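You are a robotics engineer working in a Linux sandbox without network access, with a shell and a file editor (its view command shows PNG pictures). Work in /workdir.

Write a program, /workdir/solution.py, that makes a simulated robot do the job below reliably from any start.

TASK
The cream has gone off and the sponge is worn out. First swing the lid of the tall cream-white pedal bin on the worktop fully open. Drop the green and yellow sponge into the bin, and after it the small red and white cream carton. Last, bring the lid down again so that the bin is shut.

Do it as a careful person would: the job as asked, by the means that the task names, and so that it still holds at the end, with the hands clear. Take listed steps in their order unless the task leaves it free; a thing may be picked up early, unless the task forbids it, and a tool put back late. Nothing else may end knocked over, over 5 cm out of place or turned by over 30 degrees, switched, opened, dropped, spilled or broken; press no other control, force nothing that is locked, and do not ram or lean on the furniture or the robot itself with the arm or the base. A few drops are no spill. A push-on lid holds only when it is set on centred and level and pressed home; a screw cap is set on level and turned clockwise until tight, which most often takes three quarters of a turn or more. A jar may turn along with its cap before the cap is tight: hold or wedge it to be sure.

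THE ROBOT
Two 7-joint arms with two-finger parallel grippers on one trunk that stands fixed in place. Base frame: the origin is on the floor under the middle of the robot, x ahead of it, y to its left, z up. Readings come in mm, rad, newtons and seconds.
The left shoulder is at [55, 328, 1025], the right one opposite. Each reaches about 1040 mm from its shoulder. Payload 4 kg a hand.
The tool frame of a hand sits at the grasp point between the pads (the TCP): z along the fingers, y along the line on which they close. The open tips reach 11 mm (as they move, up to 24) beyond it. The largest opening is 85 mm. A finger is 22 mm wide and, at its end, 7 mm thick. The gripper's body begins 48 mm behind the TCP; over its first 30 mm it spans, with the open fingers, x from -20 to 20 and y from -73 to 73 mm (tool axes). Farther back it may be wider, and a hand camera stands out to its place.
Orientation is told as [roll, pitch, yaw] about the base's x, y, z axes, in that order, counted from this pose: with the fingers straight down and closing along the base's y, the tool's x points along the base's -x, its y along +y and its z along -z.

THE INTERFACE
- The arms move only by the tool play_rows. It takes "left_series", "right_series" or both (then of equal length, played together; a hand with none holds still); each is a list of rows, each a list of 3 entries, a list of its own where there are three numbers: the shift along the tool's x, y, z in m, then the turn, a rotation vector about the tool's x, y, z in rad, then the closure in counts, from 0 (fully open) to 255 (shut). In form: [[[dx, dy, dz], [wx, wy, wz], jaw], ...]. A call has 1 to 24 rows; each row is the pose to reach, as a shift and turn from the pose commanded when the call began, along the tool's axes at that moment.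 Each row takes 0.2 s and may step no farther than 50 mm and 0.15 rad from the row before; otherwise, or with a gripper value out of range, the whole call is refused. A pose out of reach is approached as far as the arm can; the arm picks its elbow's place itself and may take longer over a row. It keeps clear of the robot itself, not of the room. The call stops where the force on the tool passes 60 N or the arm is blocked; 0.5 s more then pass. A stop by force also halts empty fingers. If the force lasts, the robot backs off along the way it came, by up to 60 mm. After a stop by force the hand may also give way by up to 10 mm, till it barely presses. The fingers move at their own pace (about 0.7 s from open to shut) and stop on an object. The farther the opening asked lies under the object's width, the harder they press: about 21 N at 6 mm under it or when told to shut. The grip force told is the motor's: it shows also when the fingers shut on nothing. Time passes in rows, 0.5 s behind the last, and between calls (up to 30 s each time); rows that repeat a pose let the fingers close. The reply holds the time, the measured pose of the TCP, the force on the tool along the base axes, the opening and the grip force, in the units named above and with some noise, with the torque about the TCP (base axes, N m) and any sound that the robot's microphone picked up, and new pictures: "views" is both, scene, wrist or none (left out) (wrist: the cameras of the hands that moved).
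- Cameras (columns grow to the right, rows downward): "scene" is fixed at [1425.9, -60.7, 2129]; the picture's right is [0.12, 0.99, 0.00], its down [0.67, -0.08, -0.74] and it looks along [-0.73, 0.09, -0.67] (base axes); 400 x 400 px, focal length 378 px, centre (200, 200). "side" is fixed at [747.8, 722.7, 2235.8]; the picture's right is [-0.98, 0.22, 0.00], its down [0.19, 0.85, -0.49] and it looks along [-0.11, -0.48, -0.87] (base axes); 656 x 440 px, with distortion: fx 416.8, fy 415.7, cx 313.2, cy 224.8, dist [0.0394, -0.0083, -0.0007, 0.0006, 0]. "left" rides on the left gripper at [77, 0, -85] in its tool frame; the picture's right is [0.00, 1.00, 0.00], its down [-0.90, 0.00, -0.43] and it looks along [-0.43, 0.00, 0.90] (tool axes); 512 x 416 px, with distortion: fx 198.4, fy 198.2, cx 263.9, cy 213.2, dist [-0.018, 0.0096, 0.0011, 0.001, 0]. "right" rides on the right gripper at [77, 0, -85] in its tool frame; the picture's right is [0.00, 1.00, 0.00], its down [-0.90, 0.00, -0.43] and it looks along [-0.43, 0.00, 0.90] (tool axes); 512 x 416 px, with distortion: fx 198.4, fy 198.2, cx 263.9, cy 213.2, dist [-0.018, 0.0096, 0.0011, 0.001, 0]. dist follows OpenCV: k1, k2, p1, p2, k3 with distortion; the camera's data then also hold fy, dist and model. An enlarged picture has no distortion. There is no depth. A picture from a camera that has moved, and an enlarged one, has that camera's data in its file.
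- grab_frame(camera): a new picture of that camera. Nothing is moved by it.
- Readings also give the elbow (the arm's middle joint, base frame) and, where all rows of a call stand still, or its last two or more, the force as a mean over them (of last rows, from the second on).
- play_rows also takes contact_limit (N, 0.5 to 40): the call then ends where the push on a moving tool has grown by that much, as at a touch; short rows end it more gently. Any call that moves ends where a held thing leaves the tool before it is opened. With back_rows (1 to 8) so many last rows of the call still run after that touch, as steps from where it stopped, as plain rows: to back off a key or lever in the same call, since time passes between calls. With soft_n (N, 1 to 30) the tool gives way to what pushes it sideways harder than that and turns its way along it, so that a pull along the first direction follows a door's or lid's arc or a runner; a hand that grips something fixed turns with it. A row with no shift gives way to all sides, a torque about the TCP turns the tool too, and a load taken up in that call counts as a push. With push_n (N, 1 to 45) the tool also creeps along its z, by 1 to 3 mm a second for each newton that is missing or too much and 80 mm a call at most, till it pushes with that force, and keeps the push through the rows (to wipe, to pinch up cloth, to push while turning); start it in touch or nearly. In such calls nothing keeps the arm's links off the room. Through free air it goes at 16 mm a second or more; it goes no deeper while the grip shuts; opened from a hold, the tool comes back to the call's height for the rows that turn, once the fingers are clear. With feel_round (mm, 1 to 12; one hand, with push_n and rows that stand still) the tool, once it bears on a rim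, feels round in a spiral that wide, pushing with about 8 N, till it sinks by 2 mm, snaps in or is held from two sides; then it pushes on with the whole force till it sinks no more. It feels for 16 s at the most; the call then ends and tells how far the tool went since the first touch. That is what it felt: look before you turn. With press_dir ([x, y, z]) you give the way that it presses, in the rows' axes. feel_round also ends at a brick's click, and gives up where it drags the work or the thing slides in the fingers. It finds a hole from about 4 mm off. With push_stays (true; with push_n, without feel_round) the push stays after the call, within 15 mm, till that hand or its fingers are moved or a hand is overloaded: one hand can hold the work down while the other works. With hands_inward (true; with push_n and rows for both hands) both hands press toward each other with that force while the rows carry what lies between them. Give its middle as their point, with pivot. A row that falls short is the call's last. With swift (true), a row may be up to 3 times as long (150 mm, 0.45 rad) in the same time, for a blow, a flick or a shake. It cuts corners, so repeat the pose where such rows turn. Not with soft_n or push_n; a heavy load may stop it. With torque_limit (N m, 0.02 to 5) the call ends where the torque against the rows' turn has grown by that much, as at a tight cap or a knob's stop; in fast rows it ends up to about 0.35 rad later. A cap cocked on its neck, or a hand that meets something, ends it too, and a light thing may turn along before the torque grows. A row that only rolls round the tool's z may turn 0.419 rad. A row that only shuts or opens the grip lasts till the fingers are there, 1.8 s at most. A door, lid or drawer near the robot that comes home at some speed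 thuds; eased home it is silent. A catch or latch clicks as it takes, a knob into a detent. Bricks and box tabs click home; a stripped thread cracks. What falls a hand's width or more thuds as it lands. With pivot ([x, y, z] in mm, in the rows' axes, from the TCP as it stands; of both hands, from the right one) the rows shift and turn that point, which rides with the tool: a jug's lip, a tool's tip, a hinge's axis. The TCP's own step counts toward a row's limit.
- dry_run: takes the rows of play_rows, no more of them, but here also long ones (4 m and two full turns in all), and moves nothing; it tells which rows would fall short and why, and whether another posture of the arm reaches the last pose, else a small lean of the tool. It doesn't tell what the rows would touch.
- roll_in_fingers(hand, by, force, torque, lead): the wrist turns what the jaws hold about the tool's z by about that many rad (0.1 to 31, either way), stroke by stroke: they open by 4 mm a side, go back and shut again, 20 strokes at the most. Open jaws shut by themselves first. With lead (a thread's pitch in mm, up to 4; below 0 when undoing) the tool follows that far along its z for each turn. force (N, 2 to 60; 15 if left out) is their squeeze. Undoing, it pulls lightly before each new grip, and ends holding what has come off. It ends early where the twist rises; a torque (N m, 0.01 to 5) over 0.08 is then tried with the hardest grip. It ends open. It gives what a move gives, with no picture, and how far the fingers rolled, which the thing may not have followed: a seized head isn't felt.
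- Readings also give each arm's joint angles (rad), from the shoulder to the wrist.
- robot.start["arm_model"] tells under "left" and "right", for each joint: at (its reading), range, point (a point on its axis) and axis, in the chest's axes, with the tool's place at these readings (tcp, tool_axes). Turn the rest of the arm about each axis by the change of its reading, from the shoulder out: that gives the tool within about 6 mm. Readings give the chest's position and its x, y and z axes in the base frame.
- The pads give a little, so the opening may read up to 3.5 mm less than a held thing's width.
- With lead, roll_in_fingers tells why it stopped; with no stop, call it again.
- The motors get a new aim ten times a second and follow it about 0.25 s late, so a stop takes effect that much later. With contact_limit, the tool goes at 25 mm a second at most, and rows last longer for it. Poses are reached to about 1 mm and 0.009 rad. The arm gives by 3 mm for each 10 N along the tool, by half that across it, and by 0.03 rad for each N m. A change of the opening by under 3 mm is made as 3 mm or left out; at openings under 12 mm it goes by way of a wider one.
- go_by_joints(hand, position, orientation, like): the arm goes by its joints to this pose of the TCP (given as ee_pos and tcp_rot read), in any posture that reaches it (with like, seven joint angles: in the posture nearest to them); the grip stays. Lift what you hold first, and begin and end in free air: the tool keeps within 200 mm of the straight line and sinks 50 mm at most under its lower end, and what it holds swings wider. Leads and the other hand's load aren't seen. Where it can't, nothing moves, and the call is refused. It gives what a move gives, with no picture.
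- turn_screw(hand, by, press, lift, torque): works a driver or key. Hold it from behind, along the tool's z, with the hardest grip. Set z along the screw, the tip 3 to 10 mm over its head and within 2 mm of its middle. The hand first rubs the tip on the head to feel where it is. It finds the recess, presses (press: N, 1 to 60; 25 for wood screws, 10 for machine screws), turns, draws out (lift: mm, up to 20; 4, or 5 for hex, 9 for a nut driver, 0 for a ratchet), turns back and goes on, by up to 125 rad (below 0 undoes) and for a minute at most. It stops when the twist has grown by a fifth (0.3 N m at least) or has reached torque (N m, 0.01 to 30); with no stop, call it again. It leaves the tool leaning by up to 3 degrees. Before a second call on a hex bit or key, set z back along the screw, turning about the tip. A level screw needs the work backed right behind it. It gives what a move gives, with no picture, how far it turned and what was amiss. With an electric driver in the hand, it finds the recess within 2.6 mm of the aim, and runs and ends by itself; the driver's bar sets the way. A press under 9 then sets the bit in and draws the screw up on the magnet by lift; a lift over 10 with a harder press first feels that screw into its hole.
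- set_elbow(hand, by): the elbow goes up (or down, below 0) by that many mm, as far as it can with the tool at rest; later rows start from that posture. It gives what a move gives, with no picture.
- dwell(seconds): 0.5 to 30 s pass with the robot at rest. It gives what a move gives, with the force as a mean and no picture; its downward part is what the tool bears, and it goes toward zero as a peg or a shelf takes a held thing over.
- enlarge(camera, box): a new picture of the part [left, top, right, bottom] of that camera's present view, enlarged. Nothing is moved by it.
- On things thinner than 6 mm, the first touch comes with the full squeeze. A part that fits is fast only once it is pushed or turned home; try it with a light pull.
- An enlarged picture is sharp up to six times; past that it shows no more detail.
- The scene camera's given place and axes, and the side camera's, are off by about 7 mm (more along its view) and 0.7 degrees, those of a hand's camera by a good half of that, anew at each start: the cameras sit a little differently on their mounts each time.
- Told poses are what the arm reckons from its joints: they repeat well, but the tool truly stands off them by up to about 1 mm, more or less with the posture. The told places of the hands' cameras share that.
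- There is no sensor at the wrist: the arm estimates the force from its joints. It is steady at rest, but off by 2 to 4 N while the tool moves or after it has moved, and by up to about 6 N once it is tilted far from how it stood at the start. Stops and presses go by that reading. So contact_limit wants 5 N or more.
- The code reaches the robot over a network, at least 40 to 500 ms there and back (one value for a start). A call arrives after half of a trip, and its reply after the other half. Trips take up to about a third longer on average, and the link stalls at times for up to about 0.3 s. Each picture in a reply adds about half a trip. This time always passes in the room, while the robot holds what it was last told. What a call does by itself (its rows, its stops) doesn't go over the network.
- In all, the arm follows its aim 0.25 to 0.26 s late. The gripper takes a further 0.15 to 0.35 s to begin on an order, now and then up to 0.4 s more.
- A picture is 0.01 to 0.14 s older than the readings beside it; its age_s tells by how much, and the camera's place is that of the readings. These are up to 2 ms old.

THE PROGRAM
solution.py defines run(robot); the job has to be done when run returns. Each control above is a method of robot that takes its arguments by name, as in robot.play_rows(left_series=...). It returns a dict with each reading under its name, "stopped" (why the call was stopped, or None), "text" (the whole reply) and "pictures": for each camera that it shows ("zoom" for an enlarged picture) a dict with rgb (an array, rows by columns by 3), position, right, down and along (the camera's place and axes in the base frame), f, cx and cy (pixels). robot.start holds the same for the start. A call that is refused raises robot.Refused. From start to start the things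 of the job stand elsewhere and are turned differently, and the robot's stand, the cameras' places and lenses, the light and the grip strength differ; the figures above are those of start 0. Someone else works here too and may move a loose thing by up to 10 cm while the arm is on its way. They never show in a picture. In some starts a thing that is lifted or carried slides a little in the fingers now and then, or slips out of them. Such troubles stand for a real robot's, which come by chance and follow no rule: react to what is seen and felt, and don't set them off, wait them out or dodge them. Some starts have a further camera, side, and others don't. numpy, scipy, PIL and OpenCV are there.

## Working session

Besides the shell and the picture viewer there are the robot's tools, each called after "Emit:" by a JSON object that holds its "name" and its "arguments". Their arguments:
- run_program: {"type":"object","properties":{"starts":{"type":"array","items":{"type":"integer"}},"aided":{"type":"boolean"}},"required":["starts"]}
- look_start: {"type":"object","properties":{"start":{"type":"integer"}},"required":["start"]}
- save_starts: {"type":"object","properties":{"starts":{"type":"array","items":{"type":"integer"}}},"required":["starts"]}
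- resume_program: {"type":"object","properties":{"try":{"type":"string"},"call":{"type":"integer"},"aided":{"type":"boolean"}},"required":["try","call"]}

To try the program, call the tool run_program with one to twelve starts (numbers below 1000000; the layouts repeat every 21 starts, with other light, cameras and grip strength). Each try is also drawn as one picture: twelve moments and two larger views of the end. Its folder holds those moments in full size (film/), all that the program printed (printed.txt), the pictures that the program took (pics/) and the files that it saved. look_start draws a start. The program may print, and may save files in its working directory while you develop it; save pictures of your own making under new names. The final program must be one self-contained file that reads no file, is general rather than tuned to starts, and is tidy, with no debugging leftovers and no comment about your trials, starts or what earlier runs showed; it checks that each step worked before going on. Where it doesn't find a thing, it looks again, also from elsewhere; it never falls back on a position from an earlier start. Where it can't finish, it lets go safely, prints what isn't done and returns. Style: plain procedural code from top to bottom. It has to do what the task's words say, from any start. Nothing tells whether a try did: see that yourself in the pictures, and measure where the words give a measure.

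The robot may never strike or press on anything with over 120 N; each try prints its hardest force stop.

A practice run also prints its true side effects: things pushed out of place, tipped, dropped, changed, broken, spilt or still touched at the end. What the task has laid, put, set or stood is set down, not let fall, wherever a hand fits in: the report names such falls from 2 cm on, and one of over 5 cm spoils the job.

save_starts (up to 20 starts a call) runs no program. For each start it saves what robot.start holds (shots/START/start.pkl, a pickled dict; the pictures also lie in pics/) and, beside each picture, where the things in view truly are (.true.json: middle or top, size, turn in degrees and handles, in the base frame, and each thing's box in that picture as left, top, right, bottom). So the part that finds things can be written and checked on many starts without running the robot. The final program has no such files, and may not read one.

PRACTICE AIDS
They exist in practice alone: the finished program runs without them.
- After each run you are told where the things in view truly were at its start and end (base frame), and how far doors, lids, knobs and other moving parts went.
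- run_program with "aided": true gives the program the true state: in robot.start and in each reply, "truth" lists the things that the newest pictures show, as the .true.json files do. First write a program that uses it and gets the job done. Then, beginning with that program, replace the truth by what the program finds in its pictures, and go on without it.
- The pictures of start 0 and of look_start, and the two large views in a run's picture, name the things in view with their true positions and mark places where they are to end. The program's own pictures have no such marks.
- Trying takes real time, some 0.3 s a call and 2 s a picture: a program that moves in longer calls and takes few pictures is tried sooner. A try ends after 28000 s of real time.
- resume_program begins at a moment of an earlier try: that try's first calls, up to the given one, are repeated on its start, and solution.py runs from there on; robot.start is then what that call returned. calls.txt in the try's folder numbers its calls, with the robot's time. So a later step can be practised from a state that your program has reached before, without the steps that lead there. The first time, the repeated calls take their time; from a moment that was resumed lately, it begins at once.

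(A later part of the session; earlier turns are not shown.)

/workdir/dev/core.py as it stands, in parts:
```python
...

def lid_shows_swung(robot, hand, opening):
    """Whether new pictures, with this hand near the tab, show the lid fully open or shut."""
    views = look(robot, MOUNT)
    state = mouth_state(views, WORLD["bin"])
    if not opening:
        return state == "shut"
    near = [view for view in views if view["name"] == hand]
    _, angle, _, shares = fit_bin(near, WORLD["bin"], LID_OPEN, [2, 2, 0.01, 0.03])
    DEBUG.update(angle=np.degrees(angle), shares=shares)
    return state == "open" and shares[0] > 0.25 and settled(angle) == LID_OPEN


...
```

Emit:
{"name": "run_program", "arguments": {"starts": [150,3,8,9,51,1,12,14], "aided": true}}

```text
start 150: the program ran to its end; ended at 349 s after 167 calls; force stops 0; side effects: none; picture: runs/027_start150/film.png
truly, at the start (base frame, mm): pedal bin lid middle [466.0, 516.0, 1263.0], turned to -0.0 degrees (shut 0.0, open 94.0); sponge middle [122.0, 757.0, 916.0]; pedal bin middle [465.0, 516.0, 1072.0], turned 50.0 degrees; single cream carton middle [750.0, 286.0, 966.0], turned -55.0 degrees; pedal middle [579.0, 419.0, 939.0], turned to -0.0 degrees (shut 0.0, open 6.0); lid middle [750.0, 286.0, 1031.0], turned -55.0 degrees
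truly, at the end (base frame, mm): pedal bin lid middle [466.0, 515.0, 1263.0], turned to -0.0 degrees (shut 0.0, open 94.0); pedal bin middle [465.0, 516.0, 1072.0], turned 50.0 degrees
truly, parts that move: pedal bin lid turns from 0 (shut) to 94 (open) degrees: -0 at the start, -0 to 94 on the way, -0 at the end; pedal turns from 0 (shut) to 6 (open) degrees: -0 at the start, -0 to -0 on the way, -0 at the end; top left drawer unit drawer slides from 0 (shut) to 475 (open) mm: 0 at the start, 0 to 0 on the way, 0 at the end; hob power key slides from 0 (shut) to 2 (open) mm: -0 at the start, -0 to -0 on the way, -0 at the end; back left ring key slides from 0 (shut) to 2 (open) mm: -0 at the start, -0 to -0 on the way, -0 at the end; front left ring key slides from 0 (shut) to 2 (open) mm: -0 at the start, -0 to -0 on the way, -0 at the end; second left drawer unit drawer slides from 0 (shut) to 475 (open) mm: 0 at the start, 0 to 0 on the way, 0 at the end; middle ring key slides from 0 (shut) to 2 (open) mm: -0 at the start, -0 to -0 on the way, -0 at the end
mode 0
The job is done.

start 3: the program ran to its end; ended at 368 s after 163 calls; force stops 0; side effects: none; picture: runs/027_start3/film.png
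truly, at the start (base frame, mm): pedal bin lid middle [466.0, 516.0, 1263.0], turned to -0.0 degrees (shut 0.0, open 94.0); sponge middle [122.0, 757.0, 916.0]; pedal bin middle [465.0, 516.0, 1072.0], turned 50.0 degrees; single cream carton middle [750.0, 286.0, 966.0], turned -55.0 degrees; pedal middle [579.0, 419.0, 939.0], turned to -0.0 degrees (shut 0.0, open 6.0); lid middle [750.0, 286.0, 1031.0], turned -55.0 degrees
truly, at the end (base frame, mm): pedal bin lid middle [466.0, 515.0, 1263.0], turned to -0.0 degrees (shut 0.0, open 94.0); pedal bin middle [465.0, 516.0, 1072.0], turned 49.0 degrees
truly, parts that move: pedal bin lid turns from 0 (shut) to 94 (open) degrees: -0 at the start, -0 to 94 on the way, -0 at the end; pedal turns from 0 (shut) to 6 (open) degrees: -0 at the start, -0 to -0 on the way, -0 at the end; top left drawer unit drawer slides from 0 (shut) to 475 (open) mm: 0 at the start, 0 to 0 on the way, 0 at the end; hob power key slides from 0 (shut) to 2 (open) mm: -0 at the start, -0 to -0 on the way, -0 at the end; back left ring key slides from 0 (shut) to 2 (open) mm: -0 at the start, -0 to -0 on the way, -0 at the end; front left ring key slides from 0 (shut) to 2 (open) mm: -0 at the start, -0 to -0 on the way, -0 at the end; second left drawer unit drawer slides from 0 (shut) to 475 (open) mm: 0 at the start, 0 to 0 on the way, 0 at the end; middle ring key slides from 0 (shut) to 2 (open) mm: -0 at the start, -0 to -0 on the way, -0 at the end
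mode 0
The job is done.

start 8: the program ran to its end; ended at 288 s after 148 calls; force stops 0; side effects: none; picture: runs/027_start8/film.png
truly, at the start (base frame, mm): pedal bin lid middle [495.0, 561.0, 1263.0], turned to -0.0 degrees (shut 0.0, open 94.0); sponge middle [130.0, 554.0, 916.0]; pedal bin middle [496.0, 562.0, 1072.0], turned -43.0 degrees; single cream carton middle [704.0, 101.0, 966.0], turned 79.0 degrees; teaspoon middle [286.0, 739.0, 907.0], turned -51.0 degrees; wooden spoon middle [297.0, 820.0, 908.0], turned -41.0 degrees; pedal middle [393.0, 453.0, 939.0], turned to -0.0 degrees (shut 0.0, open 6.0); right ring key middle [402.0, 890.0, 903.0], slid to -0.0 (shut 0.0, open 2.0); middle ring key middle [374.0, 919.0, 903.0], slid to -0.0 (shut 0.0, open 2.0); hob minus key middle [445.0, 848.0, 903.0], slid to -0.0 (shut 0.0, open 2.0); front left ring key middle [346.0, 947.0, 903.0], slid to -0.0 (shut 0.0, open 2.0); hob plus key middle [473.0, 820.0, 903.0], slid to -0.0 (shut 0.0, open 2.0); back left ring key middle [317.0, 975.0, 903.0], slid to -0.0 (shut 0.0, open 2.0); hob power key middle [275.0, 1018.0, 903.0], slid to -0.0 (shut 0.0, open 2.0)
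truly, at the end (base frame, mm): pedal bin lid middle [495.0, 561.0, 1263.0], turned to -0.0 degrees (shut 0.0, open 94.0); pedal bin middle [496.0, 562.0, 1072.0], turned -43.0 degrees; pedal middle [393.0, 453.0, 939.0], turned to -0.0 degrees (shut 0.0, open 6.0)
truly, parts that move: pedal bin lid turns from 0 (shut) to 94 (open) degrees: -0 at the start, -0 to 94 on the way, -0 at the end; pedal turns from 0 (shut) to 6 (open) degrees: -0 at the start, -0 to -0 on the way, -0 at the end; right ring key slides from 0 (shut) to 2 (open) mm: -0 at the start, -0 to -0 on the way, -0 at the end; middle ring key slides from 0 (shut) to 2 (open) mm: -0 at the start, -0 to -0 on the way, -0 at the end; hob minus key slides from 0 (shut) to 2 (open) mm: -0 at the start, -0 to -0 on the way, -0 at the end; front left ring key slides from 0 (shut) to 2 (open) mm: -0 at the start, -0 to -0 on the way, -0 at the end; hob plus key slides from 0 (shut) to 2 (open) mm: -0 at the start, -0 to -0 on the way, -0 at the end; back left ring key slides from 0 (shut) to 2 (open) mm: -0 at the start, -0 to -0 on the way, -0 at the end
mode 0
The job is done.

start 9: the program ran to its end; ended at 388 s after 179 calls; force stops 0; side effects: none; picture: runs/027_start9/film.png
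truly, at the start (base frame, mm): pedal bin lid middle [572.0, -472.0, 1263.0], turned to -0.0 degrees (shut 0.0, open 94.0); sponge middle [768.0, -147.0, 916.0]; pedal bin middle [573.0, -472.0, 1072.0], turned -129.0 degrees; single cream carton middle [296.0, -536.0, 966.0], turned -132.0 degrees; lid middle [296.0, -536.0, 1031.0], turned -132.0 degrees; medium steel bowl middle [452.0, -780.0, 952.0], turned -135.0 degrees; vanilla batter middle [450.0, -784.0, 916.0]; pedal middle [457.0, -377.0, 939.0], turned to -0.0 degrees (shut 0.0, open 6.0)
truly, at the end (base frame, mm): pedal bin lid middle [572.0, -472.0, 1263.0], turned to -0.0 degrees (shut 0.0, open 94.0); pedal bin middle [572.0, -472.0, 1072.0], turned -129.0 degrees; pedal middle [457.0, -377.0, 939.0], turned to -0.0 degrees (shut 0.0, open 6.0)
truly, parts that move: pedal bin lid turns from 0 (shut) to 94 (open) degrees: -0 at the start, -0 to 94 on the way, -0 at the end; pedal turns from 0 (shut) to 6 (open) degrees: -0 at the start, -0 to -0 on the way, -0 at the end; top left drawer unit drawer slides from 0 (shut) to 475 (open) mm: 0 at the start, 0 to 0 on the way, 0 at the end; right ring key slides from 0 (shut) to 2 (open) mm: -0 at the start, -0 to -0 on the way, -0 at the end; hob minus key slides from 0 (shut) to 2 (open) mm: -0 at the start, -0 to -0 on the way, -0 at the end; middle ring key slides from 0 (shut) to 2 (open) mm: -0 at the start, -0 to -0 on the way, -0 at the end; hob plus key slides from 0 (shut) to 2 (open) mm: -0 at the start, -0 to -0 on the way, -0 at the end; front left ring key slides from 0 (shut) to 2 (open) mm: -0 at the start, -0 to -0 on the way, -0 at the end
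mode 1
The job is done.

start 51: the program ran to its end; ended at 414 s after 191 calls; force stops 0; side effects: none; picture: runs/027_start51/film.png
truly, at the start (base frame, mm): pedal bin lid middle [572.0, -472.0, 1263.0], turned to -0.0 degrees (shut 0.0, open 94.0); sponge middle [768.0, -147.0, 916.0]; pedal bin middle [573.0, -472.0, 1072.0], turned -129.0 degrees; single cream carton middle [296.0, -536.0, 966.0], turned -132.0 degrees; lid middle [296.0, -536.0, 1031.0], turned -132.0 degrees; medium steel bowl middle [452.0, -780.0, 952.0], turned -135.0 degrees; vanilla batter middle [450.0, -784.0, 916.0]; pedal middle [457.0, -377.0, 939.0], turned to -0.0 degrees (shut 0.0, open 6.0)
truly, at the end (base frame, mm): pedal bin lid middle [572.0, -472.0, 1263.0], turned to -0.0 degrees (shut 0.0, open 94.0); pedal bin middle [573.0, -472.0, 1072.0], turned -129.0 degrees; pedal middle [457.0, -377.0, 939.0], turned to -0.0 degrees (shut 0.0, open 6.0)
truly, parts that move: pedal bin lid turns from 0 (shut) to 94 (open) degrees: -0 at the start, -0 to 94 on the way, -0 at the end; pedal turns from 0 (shut) to 6 (open) degrees: -0 at the start, -0 to -0 on the way, -0 at the end; top left drawer unit drawer slides from 0 (shut) to 475 (open) mm: 0 at the start, 0 to 0 on the way, 0 at the end; front left ring key slides from 0 (shut) to 2 (open) mm: -0 at the start, -0 to -0 on the way, -0 at the end; middle ring key slides from 0 (shut) to 2 (open) mm: -0 at the start, -0 to -0 on the way, -0 at the end; back left ring key slides from 0 (shut) to 2 (open) mm: -0 at the start, -0 to -0 on the way, -0 at the end; right ring key slides from 0 (shut) to 2 (open) mm: -0 at the start, -0 to -0 on the way, -0 at the end; hob power key slides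 from 0 (shut) to 2 (open) mm: -0 at the start, -0 to -0 on the way, -0 at the end
mode 1
The job is done.

start 1: the program ran to its end; ended at 423 s after 178 calls; force stops 0; side effects: none; picture: runs/027_start1/film.png
truly, at the start (base frame, mm): pedal bin lid middle [709.0, -145.0, 1263.0], turned to -0.0 degrees (shut 0.0, open 94.0); sponge middle [439.0, 258.0, 916.0]; pedal bin middle [710.0, -145.0, 1072.0], turned -94.0 degrees; single cream carton middle [414.0, -497.0, 966.0], turned -7.0 degrees; lid middle [414.0, -497.0, 1031.0], turned -7.0 degrees; pedal middle [560.0, -135.0, 939.0], turned to -0.0 degrees (shut 0.0, open 6.0); top left drawer unit drawer middle [627.0, 330.0, 779.0], slid to 0.0 (shut 0.0, open 475.0); teaspoon middle [675.0, 120.0, 907.0], turned -96.0 degrees; medium steel bowl middle [771.0, -432.0, 952.0], turned -90.0 degrees
truly, at the end (base frame, mm): pedal bin lid middle [709.0, -145.0, 1263.0], turned to -0.0 degrees (shut 0.0, open 94.0); pedal bin middle [710.0, -145.0, 1072.0], turned -94.0 degrees
truly, parts that move: pedal bin lid turns from 0 (shut) to 94 (open) degrees: -0 at the start, -0 to 94 on the way, -0 at the end; pedal turns from 0 (shut) to 6 (open) degrees: -0 at the start, -0 to -0 on the way, -0 at the end; top left drawer unit drawer slides from 0 (shut) to 475 (open) mm: 0 at the start, 0 to 0 on the way, 0 at the end; back left ring key slides from 0 (shut) to 2 (open) mm: -0 at the start, -0 to -0 on the way, -0 at the end; front left ring key slides from 0 (shut) to 2 (open) mm: -0 at the start, -0 to -0 on the way, -0 at the end; hob power key slides from 0 (shut) to 2 (open) mm: -0 at the start, -0 to -0 on the way, -0 at the end
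mode 0
The job is done.

start 12: the program ran to its end; ended at 280 s after 134 calls; force stops 0; side effects: none; picture: runs/027_start12/film.png
truly, at the start (base frame, mm): pedal bin lid middle [666.0, 126.0, 1263.0], turned to -0.0 degrees (shut 0.0, open 94.0); sponge middle [647.0, 629.0, 916.0]; pedal bin middle [667.0, 126.0, 1072.0], turned -104.0 degrees; single cream carton middle [753.0, -395.0, 966.0], turned -174.0 degrees; pedal middle [522.0, 163.0, 939.0], turned to -0.0 degrees (shut 0.0, open 6.0); lid middle [753.0, -395.0, 1031.0], turned -174.0 degrees
truly, at the end (base frame, mm): pedal bin lid middle [666.0, 126.0, 1263.0], turned to -0.0 degrees (shut 0.0, open 94.0); sponge middle [689.0, 144.0, 943.0]; pedal bin middle [667.0, 126.0, 1072.0], turned -104.0 degrees; single cream carton middle [644.0, 85.0, 968.0], turned 90.0 degrees
truly, parts that move: pedal bin lid turns from 0 (shut) to 94 (open) degrees: -0 at the start, -0 to 94 on the way, -0 at the end; pedal turns from 0 (shut) to 6 (open) degrees: -0 at the start, -0 to -0 on the way, -0 at the end; top left drawer unit drawer slides from 0 (shut) to 475 (open) mm: 0 at the start, 0 to 0 on the way, 0 at the end; second left drawer unit drawer slides from 0 (shut) to 475 (open) mm: 0 at the start, 0 to 0 on the way, 0 at the end; hob power key slides from 0 (shut) to 2 (open) mm: -0 at the start, -0 to -0 on the way, -0 at the end; back left ring key slides from 0 (shut) to 2 (open) mm: -0 at the start, -0 to -0 on the way, -0 at the end; front left ring key slides from 0 (shut) to 2 (open) mm: -0 at the start, -0 to -0 on the way, -0 at the end; middle ring key slides from 0 (shut) to 2 (open) mm: -0 at the start, -0 to -0 on the way, -0 at the end
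mode 2
The job is done.

start 14: the program ran to its end; ended at 323 s after 162 calls; force stops 0; side effects: none; picture: runs/027_start14/film.png
truly, at the start (base frame, mm): pedal bin lid middle [686.0, 45.0, 1263.0], turned to -0.0 degrees (shut 0.0, open 94.0); sponge middle [753.0, 306.0, 916.0]; pedal bin middle [686.0, 46.0, 1072.0], turned -1.0 degrees; single cream carton middle [763.0, -402.0, 966.0], turned 72.0 degrees; lid middle [763.0, -402.0, 1031.0], turned 72.0 degrees; pedal middle [683.0, -104.0, 939.0], turned to -0.0 degrees (shut 0.0, open 6.0)
truly, at the end (base frame, mm): pedal bin lid middle [686.0, 45.0, 1263.0], turned to -0.0 degrees (shut 0.0, open 94.0); pedal bin middle [686.0, 46.0, 1072.0], turned -1.0 degrees
truly, parts that move: pedal bin lid turns from 0 (shut) to 94 (open) degrees: -0 at the start, -0 to 94 on the way, -0 at the end; pedal turns from 0 (shut) to 6 (open) degrees: -0 at the start, -0 to -0 on the way, -0 at the end; top left drawer unit drawer slides from 0 (shut) to 475 (open) mm: 0 at the start, 0 to 0 on the way, 0 at the end; front left ring key slides from 0 (shut) to 2 (open) mm: -0 at the start, -0 to -0 on the way, -0 at the end; back left ring key slides from 0 (shut) to 2 (open) mm: -0 at the start, -0 to -0 on the way, -0 at the end; middle ring key slides from 0 (shut) to 2 (open) mm: -0 at the start, -0 to -0 on the way, -0 at the end; right ring key slides from 0 (shut) to 2 (open) mm: -0 at the start, -0 to -0 on the way, -0 at the end; hob power key slides from 0 (shut) to 2 (open) mm: -0 at the start, -0 to -0 on the way, -0 at the end
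mode 1
The job is done.
```

```bash
cd /workdir/runs; for d in 027_*; do echo "== $d $(head -1 $d/printed.txt)"; grep -E "lid_shows_swung|survey_bin|swing_lid|fork_lid -> False|go_to_tab -> None" $d/log.txt | sed -E 's/ +/ /g; s/bin \[[^]]*\]//; s/cpu[0-9]+//; s/lid_shows_swung/shows/; s/\{greys[^}]*\}//' | cut -c1-110; done
```

```text
== 027_start1 mode 0
 65.6 survey_bin -> True  lid 0.0 TABERR [3. 2. 0.] truelid -0.0 
 110.1 shows -> True {angle:93.96 shares:[0.43]} 
 137.1 survey_bin -> True  lid 94.0 TABERR [0. 9. 2.] truelid 94.0 
 137.1 swing_lid -> True  lid 94.0 TABERR [0. 9. 2.] truelid 94.0 
 262.2 shows -> False 
 293.3 survey_bin -> True  lid 94.0 TABERR [0. 9. 3.] truelid 94.0 
 331.6 shows -> False 
 368.4 survey_bin -> True  lid 94.0 TABERR [0. 9. 3.] truelid 94.0 
 407.0 shows -> True 
 407.0 swing_lid -> True  lid 0.0 TABERR [-3. 10. 0.] truelid -0.0 
== 027_start12 mode 2
 55.5 survey_bin -> True  lid 0.0 TABERR [ 2. -3. 0.] truelid -0.0 
 89.7 shows -> False {angle:93.76 shares:[0.09]} 
 112.7 survey_bin -> True  lid 83.5 TABERR [-0. -1. 1.] truelid 83.3 
 156.5 shows -> True {angle:94.50 shares:[0.49]} 
 156.5 swing_lid -> True  lid 94.0 TABERR [ 0. -1. 1.] truelid 94.0 
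 265.0 shows -> True 
 265.0 swing_lid -> True  lid 0.0 TABERR [-1. -0. 0.] truelid -0.0 
== 027_start14 mode 1
 57.9 survey_bin -> True  lid 0.0 TABERR [ 3. -2. 0.] truelid -0.0 
 90.3 shows -> False {angle:95.04 shares:[0.24]} 
 107.5 survey_bin -> True  lid 0.0 TABERR [ 3. -3. 0.] truelid -0.0 
 141.8 shows -> True {angle:94.15 shares:[0.47]} 
 141.8 swing_lid -> True  lid 94.0 TABERR [-0. -3. -3.] truelid 94.0 
 251.8 shows -> False 
 276.7 survey_bin -> True  lid 94.0 TABERR [-0. -2. -1.] truelid 94.0 
 312.6 shows -> True 
 312.6 swing_lid -> True  lid 0.0 TABERR [ 1. -1. 0.] truelid -0.0 
== 027_start150 mode 0
 48.0 survey_bin -> True  lid 0.0 TABERR [-0. 1. 0.] truelid -0.0 
 86.5 shows -> False {angle:94.12 shares:[0.59]} 
 127.7 survey_bin -> True  lid 94.0 TABERR [0. 1. 0.] truelid 94.0 
 127.7 swing_lid -> True  lid 94.0 TABERR [0. 1. 0.] truelid 94.0 
 303.8 shows -> True 
 349.0 survey_bin -> True  lid 0.0 TABERR [ 1. -1. 0.] truelid -0.0 
 349.0 swing_lid -> True  lid 0.0 TABERR [ 1. -1. 0.] truelid -0.0 
== 027_start3 mode 0
 48.2 survey_bin -> True  lid 0.0 TABERR [1. 1. 0.] truelid -0.0 
 87.6 shows -> True {angle:94.45 shares:[0.61]} 
 135.5 survey_bin -> True  lid 94.0 TABERR [-0. 2. -1.] truelid 94.0 
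 135.5 swing_lid -> True  lid 94.0 TABERR [-0. 2. -1.] truelid 94.0 
 317.0 shows -> True 
 368.0 survey_bin -> True  lid 0.0 TABERR [2. 0. 0.] truelid -0.0 
 368.0 swing_lid -> True  lid 0.0 TABERR [2. 0. 0.] truelid -0.0 
== 027_start51 mode 1
 51.1 survey_bin -> True  lid 0.0 TABERR [-0. 0. 0.] truelid -0.0 
 125.5 shows -> False {angle:94.86 shares:[0.05]} 
 161.6 survey_bin -> True  lid 0.0 TABERR [ 0. -0. 0.] truelid -0.0 
 207.8 shows -> True {angle:94.40 shares:[0.53]} 
 207.8 swing_lid -> True  lid 94.0 TABERR [-0. 1. -0.] truelid 94.0 
 320.9 shows -> False 
 355.4 survey_bin -> True  lid 94.0 TABERR [0. 1. 3.] truelid 94.0 
 394.5 shows -> True 
 394.5 swing_lid -> True  lid 0.0 TABERR [-3. 0. 0.] truelid -0.0 
== 027_start8 mode 0
 43.2 survey_bin -> True  lid 0.0 TABERR [-1. 2. 0.] truelid -0.0 
 95.9 shows -> True {angle:94.31 shares:[0.54]} 
 137.8 survey_bin -> True  lid 94.0 TABERR [0. 4. 6.] truelid 94.0 
 137.8 swing_lid -> True  lid 94.0 TABERR [0. 4. 6.] truelid 94.0 
 247.6 shows -> True 
 287.7 survey_bin -> True  lid 0.0 TABERR [-2. 3. 0.] truelid -0.0 
 287.7 swing_lid -> True  lid 0.0 TABERR [-2. 3. 0.] truelid -0.0 
== 027_start9 mode 1
 49.2 survey_bin -> True  lid 0.0 TABERR [-2. 3. 0.] truelid -0.0 
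 100.2 shows -> False {angle:94.00 shares:[0.]} 
 135.0 survey_bin -> True  lid 0.0 TABERR [-2. 2. 0.] truelid -0.0 
 178.8 shows -> True {angle:94.61 shares:[0.51]} 
 178.8 swing_lid -> True  lid 94.0 TABERR [0. 1. 2.] truelid 94.0 
 283.7 shows -> False 
 315.2 survey_bin -> True  lid 94.0 TABERR [0. 0. 5.] truelid 94.0 
 371.1 shows -> True 
 371.1 swing_lid -> True  lid 0.0 TABERR [-5. 1. 0.] truelid -0.0 
```

```bash
cd /workdir/dev && ls -la && cat build.sh && wc -l p*.py && ls ../runs | tail -20
```

```text
total 784
drwxr-xr-x 4 agent agent  4096 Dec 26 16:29 .
drwxr-xr-x 7 agent agent  4096 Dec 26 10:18 ..
-rw-r--r-- 1 agent agent   780 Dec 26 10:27 aid.py
-rw-r--r-- 1 agent agent 38119 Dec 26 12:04 aided_solution.py
-rw-r--r-- 1 agent agent  2827 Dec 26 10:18 base.py
-rw-r--r-- 1 agent agent   298 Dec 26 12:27 build.sh
drwxr-xr-x 2 agent agent  4096 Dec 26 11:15 cases
-rw-r--r-- 1 agent agent 68406 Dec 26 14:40 clean_v1.py
-rw-r--r-- 1 agent agent 68510 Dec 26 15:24 clean_v2.py
-rw-r--r-- 1 agent agent 69804 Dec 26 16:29 core.py
-rw-r--r-- 1 agent agent  1146 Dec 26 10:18 e1.py
-rw-r--r-- 1 agent agent  1825 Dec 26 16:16 f0.txt
-rw-r--r-- 1 agent agent  2564 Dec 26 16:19 f1.txt
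-rw-r--r-- 1 agent agent   145 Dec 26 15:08 f20.py
-rw-r--r-- 1 agent agent  2175 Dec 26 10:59 fake.py
-rw-r--r-- 1 agent agent  1137 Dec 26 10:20 kin.py
-rw-r--r-- 1 agent agent  2057 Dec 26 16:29 lg.py
-rw-r--r-- 1 agent agent 82143 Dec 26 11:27 log.txt
-rw-r--r-- 1 agent agent  6251 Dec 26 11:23 m_aided.py
-rw-r--r-- 1 agent agent  1711 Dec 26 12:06 m_drop.py
-rw-r--r-- 1 agent agent  1857 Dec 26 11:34 off.py
drwxr-xr-x 2 agent agent  4096 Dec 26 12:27 old
-rw-r--r-- 1 agent agent  3354 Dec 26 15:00 p0_head.py
-rw-r--r-- 1 agent agent 13474 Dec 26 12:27 p1_kin.py
-rw-r--r-- 1 agent agent  5233 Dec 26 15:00 p2_move.py
-rw-r--r-- 1 agent agent 10974 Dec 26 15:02 p3_plan.py
-rw-r--r-- 1 agent agent 16010 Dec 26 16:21 p4_see.py
-rw-r--r-- 1 agent agent  9527 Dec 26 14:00 p5_things.py
-rw-r--r-- 1 agent agent 11232 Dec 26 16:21 p6_job.py
-rw-r--r-- 1 agent agent   552 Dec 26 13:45 res.py
-rw-r--r-- 1 agent agent   728 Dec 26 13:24 sab.py
-rw-r--r-- 1 agent agent   244 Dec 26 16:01 seq.py
-rw-r--r-- 1 agent agent  4047 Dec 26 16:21 spy.py
-rw-r--r-- 1 agent agent 74631 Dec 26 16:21 spy_build.py
-rw-r--r-- 1 agent agent   750 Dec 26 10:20 t1.py
-rw-r--r-- 1 agent agent   827 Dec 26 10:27 t2.py
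-rw-r--r-- 1 agent agent  1356 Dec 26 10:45 t3.py
-rw-r--r-- 1 agent agent  1020 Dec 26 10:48 t4.py
-rw-r--r-- 1 agent agent   872 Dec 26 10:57 t5.py
-rw-r--r-- 1 agent agent   613 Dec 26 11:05 t6.py
-rw-r--r-- 1 agent agent   581 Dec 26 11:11 t7.py
-rw-r--r-- 1 agent agent   857 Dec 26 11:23 t8.py
-rw-r--r-- 1 agent agent   850 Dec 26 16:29 uns.py
-rw-r--r-- 1 agent agent   333 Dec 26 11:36 v1.py
-rw-r--r-- 1 agent agent  1374 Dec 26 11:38 v2.py
-rw-r--r-- 1 agent agent  1649 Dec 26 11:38 v3.py
-rw-r--r-- 1 agent agent  1354 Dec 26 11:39 v4.py
-rw-r--r-- 1 agent agent   629 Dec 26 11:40 v5.py
-rw-r--r-- 1 agent agent  1437 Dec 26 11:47 v6.py
-rw-r--r-- 1 agent agent  1933 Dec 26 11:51 v7.py
-rw-r--r-- 1 agent agent   535 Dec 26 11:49 v8.py
-rw-r--r-- 1 agent agent  2834 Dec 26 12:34 vis.py
-rw-r--r-- 1 agent agent   624 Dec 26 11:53 w1.py
-rw-r--r-- 1 agent agent  1143 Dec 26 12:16 w10.py
-rw-r--r-- 1 agent agent   219 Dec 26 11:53 w2.py
-rw-r--r-- 1 agent agent  1309 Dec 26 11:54 w3.py
-rw-r--r-- 1 agent agent   436 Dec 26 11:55 w4.py
-rw-r--r-- 1 agent agent  1028 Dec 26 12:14 w5.py
-rw-r--r-- 1 agent agent  1222 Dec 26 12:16 w6.py
-rw-r--r-- 1 agent agent   846 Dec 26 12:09 w7.py
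-rw-r--r-- 1 agent agent   491 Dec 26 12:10 w8.py
-rw-r--r-- 1 agent agent   820 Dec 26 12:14 w9.py
-rw-r--r-- 1 agent agent   420 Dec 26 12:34 x1.py
-rw-r--r-- 1 agent agent   906 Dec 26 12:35 x2.py
-rw-r--r-- 1 agent agent  1194 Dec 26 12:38 x3.py
-rw-r--r-- 1 agent agent   289 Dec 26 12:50 y1.py
-rw-r--r-- 1 agent agent   844 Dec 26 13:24 y10.py
-rw-r--r-- 1 agent agent   663 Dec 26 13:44 y11.py
-rw-r--r-- 1 agent agent   726 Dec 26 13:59 y12.py
-rw-r--r-- 1 agent agent  1108 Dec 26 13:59 y13.py
-rw-r--r-- 1 agent agent   952 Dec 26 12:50 y2.py
-rw-r--r-- 1 agent agent   430 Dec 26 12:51 y3.py
-rw-r--r-- 1 agent agent   801 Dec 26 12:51 y4.py
-rw-r--r-- 1 agent agent  1245 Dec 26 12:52 y5.py
-rw-r--r-- 1 agent agent  1418 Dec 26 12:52 y6.py
-rw-r--r-- 1 agent agent  1244 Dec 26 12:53 y7.py
-rw-r--r-- 1 agent agent   390 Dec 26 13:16 y8.py
-rw-r--r-- 1 agent agent  1023 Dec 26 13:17 y9.py
-rw-r--r-- 1 agent agent   729 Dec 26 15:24 z1.py
-rw-r--r-- 1 agent agent   358 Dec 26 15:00 z2.py
-rw-r--r-- 1 agent agent  2179 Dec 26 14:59 z3.py
-rw-r--r-- 1 agent agent   764 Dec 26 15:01 z4.py
-rw-r--r-- 1 agent agent   964 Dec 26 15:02 z5.py
-rw-r--r-- 1 agent agent  1230 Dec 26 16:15 z6.py
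-rw-r--r-- 1 agent agent  1512 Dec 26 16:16 z7.py
-rw-r--r-- 1 agent agent   272 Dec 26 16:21 z8.py
cd /workdir/dev
cat p0_head.py p1_kin.py p2_move.py p3_plan.py p4_see.py p5_things.py p6_job.py > core.py
if [ "$1" = spy ]; then cat core.py spy.py aid.py $2 > ../solution.py; else grep -v 'DEBUG\.' core.py > ../solution.py; fi
python3 -m pyflakes ../solution.py 2>/dev/null; wc -l ../solution.py
  101 p0_head.py
  289 p1_kin.py
  134 p2_move.py
  224 p3_plan.py
  321 p4_see.py
  183 p5_things.py
  286 p6_job.py
 1538 total
023_start132
023_start133
023_start134
023_start135
023_start136
023_start137
023_start150
023_start155
023_start156
024_start150
025_start150
026_start150
027_start1
027_start12
027_start14
027_start150
027_start3
027_start51
027_start8
027_start9
```

```bash
cd /workdir && ls runs/027_start1 && cut -c1-220 runs/027_start1/log.txt | head -150
```

```text
calls.txt
film
film.png
log.txt
pics
printed.txt
shots.json
solution.py
   2.8    glide left -> True  [ 328.  335. 1350.] F[-0.3, -0.6, -0.2] w85.1/0.1   cpu0
   5.6    glide right -> True  [ 329. -334. 1351.] F[2.8, 1.7, 0.4] w85.1/0.0   cpu0
   5.6    guess_bin -> [ 698. -142.    0.]   cpu7
  32.5      go_to_view [left] -> left   cpu1
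  53.5      go_to_view [right] -> right   cpu0
  65.6        mouth_state -> shut {greys:[245.31625 230.12148 254.83301 239.80501]}  cpu0
  65.6      locate_bin -> [[ 706.68 -149.33    3.06] 0.00 {left:[ 1.    0.15 -0.65 -0.01 -0.    0.  ] right:[ 0.46  2.77  7.84 -0.01 -0.    0.  ]}]   cpu4
  65.6    survey_bin -> True  bin [ 706.68 -149.33    3.06] lid 0.0 TABERR [3. 2. 0.] truelid -0.0 cpu6
  65.6  find_bin -> True   cpu13
  65.6      plan_swing True -> [right {side:-1 swing:[ 0.44 -0.21] tilt:0.91} [-0.64  0.23 -0.16  1.97  1.58 -1.51  0.62]]   cpu0
  71.4      set_opening right 47.51 -> 48.40  [ 369. -329. 1330.] F[4.8, 2.9, 2.0] w48.4/0.1   cpu0
  75.5        go_by_joints right -> False  want [-0.6  -0.15 -0.21  2.05  1.5  -1.46  0.33] got [-0.23 -0.38 -0.09  1.75  0.47  0.31  0.13] cpu0
  86.1    go_to_tab -> [right [19]]   cpu1
  86.1      bin_has_moved -> False {here:877.45 best:877.45 shift:[-8. -8.  0.]}  cpu1
  86.1      bin_has_moved -> False {here:324.50 best:324.50 shift:[ 0. -4.  0.]}  cpu0
  86.1    bin_is_in_place -> True   cpu2
  93.6      glide right -> True  [ 555. -167. 1250.] F[0.1, 0.0, -2.8] w48.4/0.0   cpu0
 103.1      glide right -> True  [ 819. -189. 1510.] F[2.7, 1.1, -0.6] w48.4/0.1   cpu0
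 108.0      glide right -> True  [ 848. -189. 1509.] F[3.7, 2.9, 1.6] w48.4/0.1   cpu0
 110.1      glide right -> True  [ 788. -227. 1506.] F[4.5, 2.0, 0.5] w48.4/0.1   cpu0
 110.1    fork_lid -> True   cpu0
 110.1      mouth_state -> open {greys:[29.42544 30.39861]}  cpu0
 110.1    lid_shows_swung -> True {angle:93.96 shares:[0.43]}  cpu0
 113.9        set_opening right 85.00 -> 85.10  [ 788. -227. 1506.] F[4.1, 1.7, 0.9] w85.1/0.1   cpu0
 127.1        go_to_view [left] -> left   cpu0
 133.8        go_to_view [right] -> right   cpu0
 137.1        locate_bin -> None {margin:2.31 shares:[0.62 0.51 0.48 0.36] fit:[[ 708.17 -149.28    0.76] 0.00]}  cpu3
 137.1          mouth_state -> open {greys:[36.63817 20.167685 45.73499 30.856411]}  cpu0
 137.1        locate_bin -> [[ 711.15 -155.48    3.08] 1.64 {left:[-1.45  2.82 -3.89  0.   -0.    0.  ] right:[ 3.84  0.92 -1.95  0.    0.    0.  ]}]   cpu4
 137.1      survey_bin -> True  bin [ 711.15 -155.48    3.08] lid 94.0 TABERR [0. 9. 2.] truelid 94.0 cpu8
 137.1    find_bin_again -> True   cpu8
 137.1  swing_lid -> True  bin [ 711.15 -155.48    3.08] lid 94.0 TABERR [0. 9. 2.] truelid 94.0 cpu11
 137.1        bin_has_moved -> False {here:752.32 best:752.32 shift:[-16.   0.   0.]}  cpu1
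 137.1        mouth_state -> open {greys:[33.850025 53.456985 32.143482]}  cpu0
 137.1        spot [scene right left side] -> <[433. 247. 916.] az144 up1 sh0.96 ERR [ -6. -11.]>   cpu0
 137.1      search -> <[433. 247. 916.] az144 up1 sh0.96 ERR [ -6. -11.]>   cpu1
 137.1      plan_grasp -> [left [ 0.34  0.16  0.16  1.51 -0.03  1.47  0.44] [[433.44 246.57 927.  ] ~ 173.00]]   cpu1
 151.7        spot [left] -> <[438. 260. 916.] az-37 up1 sh0.99 ERR [-1.  2.]>   cpu0
 158.1        glide left -> True  [439. 260. 992.] F[-1.2, -1.3, -0.4] w85.1/0.0   cpu0
 158.1        spot [left] -> <[436. 257. 916.] az-36 up1 sh0.99 ERR [-3. -1.]>   cpu0
 162.5        glide left -> True  [436. 257. 928.] F[-2.0, -0.9, 0.6] w85.1/0.1   cpu0
 162.5      close_in -> [<[436. 257. 916.] az-36 up1 sh0.99 ERR [-3. -1.]> True]   cpu0
 164.3      set_opening left 37.80 -> 40.00  [437. 257. 930.] F[-2.4, 0.1, 5.3] w40.0/9.1   cpu0
 164.3    pick_up -> [left ~]   cpu3
 166.3      glide left -> True  [ 436.  257. 1013.] F[-0.5, -1.7, -1.2] w39.6/7.7   cpu0
 173.9      glide left -> True  [ 702. -148. 1351.] F[0.6, -0.5, -2.5] w39.6/6.7   cpu0
 173.9      bin_has_moved -> False {here:661.18 best:661.18 shift:[-8.  0.  0.]}  cpu1
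 173.9    carry_over_bin -> True   cpu1
 178.7    set_opening left 85.00 -> 84.80  [ 702. -148. 1350.] F[0.9, -0.9, -2.6] w84.8/0.0  ['heard: thud'] cpu0
 178.7    shows_in_bin -> False {area:0.00}  cpu0
 186.2      go_to_view [left right] -> right   cpu0
 186.2      shows_in_bin -> True {area:1303.71}  cpu0
 186.2    look_into_bin -> True   cpu0
 186.2  drop_in_bin sponge -> True   cpu4
 190.2        bin_has_moved -> False {here:751.79 best:751.79 shift:[-16.   0.   0.]}  cpu1
 190.2        mouth_state -> open {greys:[34.838318 49.552807 35.00807]}  cpu0
 190.2        spot [scene right left side] -> <[ 390. -507.  960.] az177 up1 sh0.41 ERR [-24. -10.]>   cpu1
 190.2      search -> <[ 390. -507.  960.] az177 up1 sh0.41 ERR [-24. -10.]>   cpu2
 190.2      plan_grasp -> [right [ 0.13  0.16  0.76  1.5  -0.11  1.53  0.58] [[ 390.2  -507.05 1000.  ] ~ 115.00]]   cpu1
 197.3      POSTURE [ 0.13  0.16  0.76  1.5  -0.11  1.53  0.58] got [-0.1   0.15  0.48  1.49 -0.07  1.52  0.53]
 197.3        spot [right] -> <[ 408. -503.  960.] az176 up1 sh0.93 ERR [-6. -6.]>   cpu0
 201.6        glide right -> True  [ 408. -503. 1065.] F[2.2, 0.2, 1.1] w85.1/0.1   cpu0
 201.6        spot [right] -> <[ 405. -502.  960.] az173 up1 sh0.79 ERR [-9. -5.]>   cpu0
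 205.9        glide right -> True  [ 405. -502. 1000.] F[2.2, -1.4, 0.0] w85.1/0.1   cpu0
 205.9      close_in -> [<[ 405. -502.  960.] az173 up1 sh0.79 ERR [-9. -5.]> True]   cpu0
 207.5      set_opening right 44.00 -> 55.30  [ 405. -502. 1002.] F[1.6, 1.2, 2.3] w55.3/44.6   cpu0
 207.5    pick_up -> [right ~]   cpu3
 209.6      glide right -> True  [ 405. -502. 1085.] F[3.0, -2.0, -5.3] w55.3/44.6   cpu0
 217.5      glide right -> True  [ 677. -165. 1360.] F[2.9, 1.2, -2.2] w55.3/45.0   cpu0
 217.5      bin_has_moved -> False {here:610.46 best:610.46 shift:[-8.  0.  0.]}  cpu1
 217.5    carry_over_bin -> True   cpu1
 222.6    set_opening right 85.00 -> 85.10  [ 677. -164. 1362.] F[2.0, 0.4, 1.4] w85.1/0.1  ['heard: thud'] cpu0
 222.6    shows_in_bin -> True {area:1344.07}  cpu0
 222.6  drop_in_bin carton -> True   cpu4
 226.9      plan_swing False -> [right {side:-1 swing:[ 0.44 -0.21] tilt:0.91} [-0.43  0.47 -0.56  0.91  2.07 -0.59 -2.13]]   cpu0
 228.8      set_opening right 47.51 -> 48.40  [ 370. -328. 1330.] F[3.7, 1.1, 0.9] w48.4/0.1   cpu0
 238.2    go_to_tab -> [right [19]]   cpu1
 238.2      bin_has_moved -> False {here:557.82 best:557.82 shift:[-8.  0.  0.]}  cpu1
 238.2      bin_has_moved -> False {here:171.69 best:181.50 shift:[-8.  4.  0.]}  cpu0
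 238.2    bin_is_in_place -> True   cpu1
 245.4      glide right -> True  [ 845. -192. 1510.] F[2.8, -0.9, 0.7] w48.4/0.0   cpu0
 254.9      glide right -> True  [ 563. -179. 1284.] F[2.7, -0.3, -1.3] w48.4/0.0   cpu0
 260.1      glide right -> True  [ 560. -178. 1251.] F[3.0, 1.7, -2.4] w48.4/0.1   cpu0
 262.2      glide right -> True  [ 526. -239. 1251.] F[1.7, 0.8, -1.5] w48.4/0.1   cpu0
 262.2    fork_lid -> True   cpu0
 262.2      mouth_state -> open {greys:[35.951126 38.186283]}  cpu0
 262.2    lid_shows_swung -> False   cpu0
 265.9        set_opening right 85.00 -> 85.10  [ 527. -239. 1251.] F[1.6, 0.4, -1.7] w85.1/0.0   cpu0
 282.2        go_to_view [left] -> left   cpu0
 290.0        go_to_view [right] -> right   cpu0
 293.3        locate_bin -> None {margin:0.27 shares:[0.51 0.41 0.59 0.49] fit:[[ 709.92 -150.41   -1.14] 0.00]}  cpu4
 293.3          mouth_state -> open {greys:[36.727013 24.798428 46.242596 34.252556]}  cpu0
 293.3        locate_bin -> [[ 712.3  -155.46    3.08] 1.64 {left:[ 0.32  0.94 -0.93  0.   -0.    0.  ] right:[ 1.14 -0.01  0.67  0.   -0.    0.  ]}]   cpu4
 293.3      survey_bin -> True  bin [ 712.3  -155.46    3.08] lid 94.0 TABERR [0. 9. 3.] truelid 94.0 cpu9
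 293.3    find_bin_again -> True   cpu9
 293.3      plan_swing False -> [right {side:-1 swing:[ 0.44 -0.21] tilt:0.91} [-0.66  0.68 -1.37  0.9   0.02  0.41  0.43]]   cpu0
 303.5      set_opening right 47.51 -> 48.40  [ 369. -329. 1330.] F[3.5, 1.0, 3.1] w48.4/0.0   cpu0
 310.9    go_to_tab -> [right [19]]   cpu1
 314.8      glide right -> True  [ 848. -192. 1509.] F[4.9, 2.4, 0.8] w48.4/0.0   cpu0
 324.3      glide right -> True  [ 564. -178. 1283.] F[1.7, -1.3, -2.1] w48.4/0.0   cpu0
 329.5      glide right -> True  [ 561. -176. 1251.] F[2.1, 1.5, -1.5] w48.4/0.0   cpu0
 331.6      glide right -> True  [ 527. -239. 1251.] F[1.7, 1.3, -1.1] w48.4/0.0   cpu0
 331.6    fork_lid -> True   cpu0
 331.6      mouth_state -> open {greys:[37.41845 37.65718]}  cpu0
 331.6    lid_shows_swung -> False   cpu0
 335.5        set_opening right 85.00 -> 85.10  [ 527. -239. 1251.] F[1.9, 0.9, -0.9] w85.1/0.0   cpu0
 353.9        go_to_view [left] -> left   cpu0
 363.1        go_to_view [right] -> right   cpu0
 368.4        locate_bin -> None {margin:1.93 shares:[0.56 0.45 0.47 0.35] fit:[[ 710.1  -150.4     0.72] 0.00]}  cpu3
 368.4          mouth_state -> open {greys:[39.00888 21.70266 48.6587 28.006933]}  cpu0
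 368.4        locate_bin -> [[ 712.53 -155.1     3.07] 1.64 {left:[ 0.35  0.62  0.24  0.   -0.    0.  ] right:[ 0.41 -0.1   0.61  0.   -0.    0.  ]}]   cpu3
 368.4      survey_bin -> True  bin [ 712.53 -155.1     3.07] lid 94.0 TABERR [0. 9. 3.] truelid 94.0 cpu9
 368.4    find_bin_again -> True   cpu10
 368.4      plan_swing False -> [right {side:-1 swing:[ 0.   -0.21] tilt:0.73} [ 2.47 -0.79  1.73  0.75 -0.21  0.65  0.75]]   cpu0
 377.1      set_opening right 41.78 -> 42.50  [ 369. -329. 1330.] F[4.3, 1.2, 1.7] w42.5/0.0   cpu0
 385.8    go_to_tab -> [right [19]]   cpu1
 389.7      glide right -> True  [ 849. -194. 1508.] F[1.9, 1.7, 0.1] w42.5/0.0   cpu0
 399.9      glide right -> True  [ 571. -184. 1282.] F[3.0, -0.6, -3.2] w42.5/0.8   cpu0
 404.9      glide right -> True  [ 569. -183. 1251.] F[0.0, -1.1, -3.2] w42.5/0.2   cpu0
 407.0      glide right -> True  [ 565. -253. 1251.] F[1.0, -1.1, -3.8] w42.5/0.1   cpu0
 407.0    fork_lid -> True   cpu0
 407.0      mouth_state -> shut {greys:[249.307 254.66899]}  cpu0
 407.0    lid_shows_swung -> True   cpu0
 407.0  swing_lid -> True  bin [ 712.53 -155.1     3.07] lid 0.0 TABERR [-3. 10.  0.] truelid -0.0 cpu24
 410.9    set_opening right 85.00 -> 85.10  [ 565. -253. 1251.] F[0.7, -1.3, -3.8] w85.1/0.1   cpu0
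```

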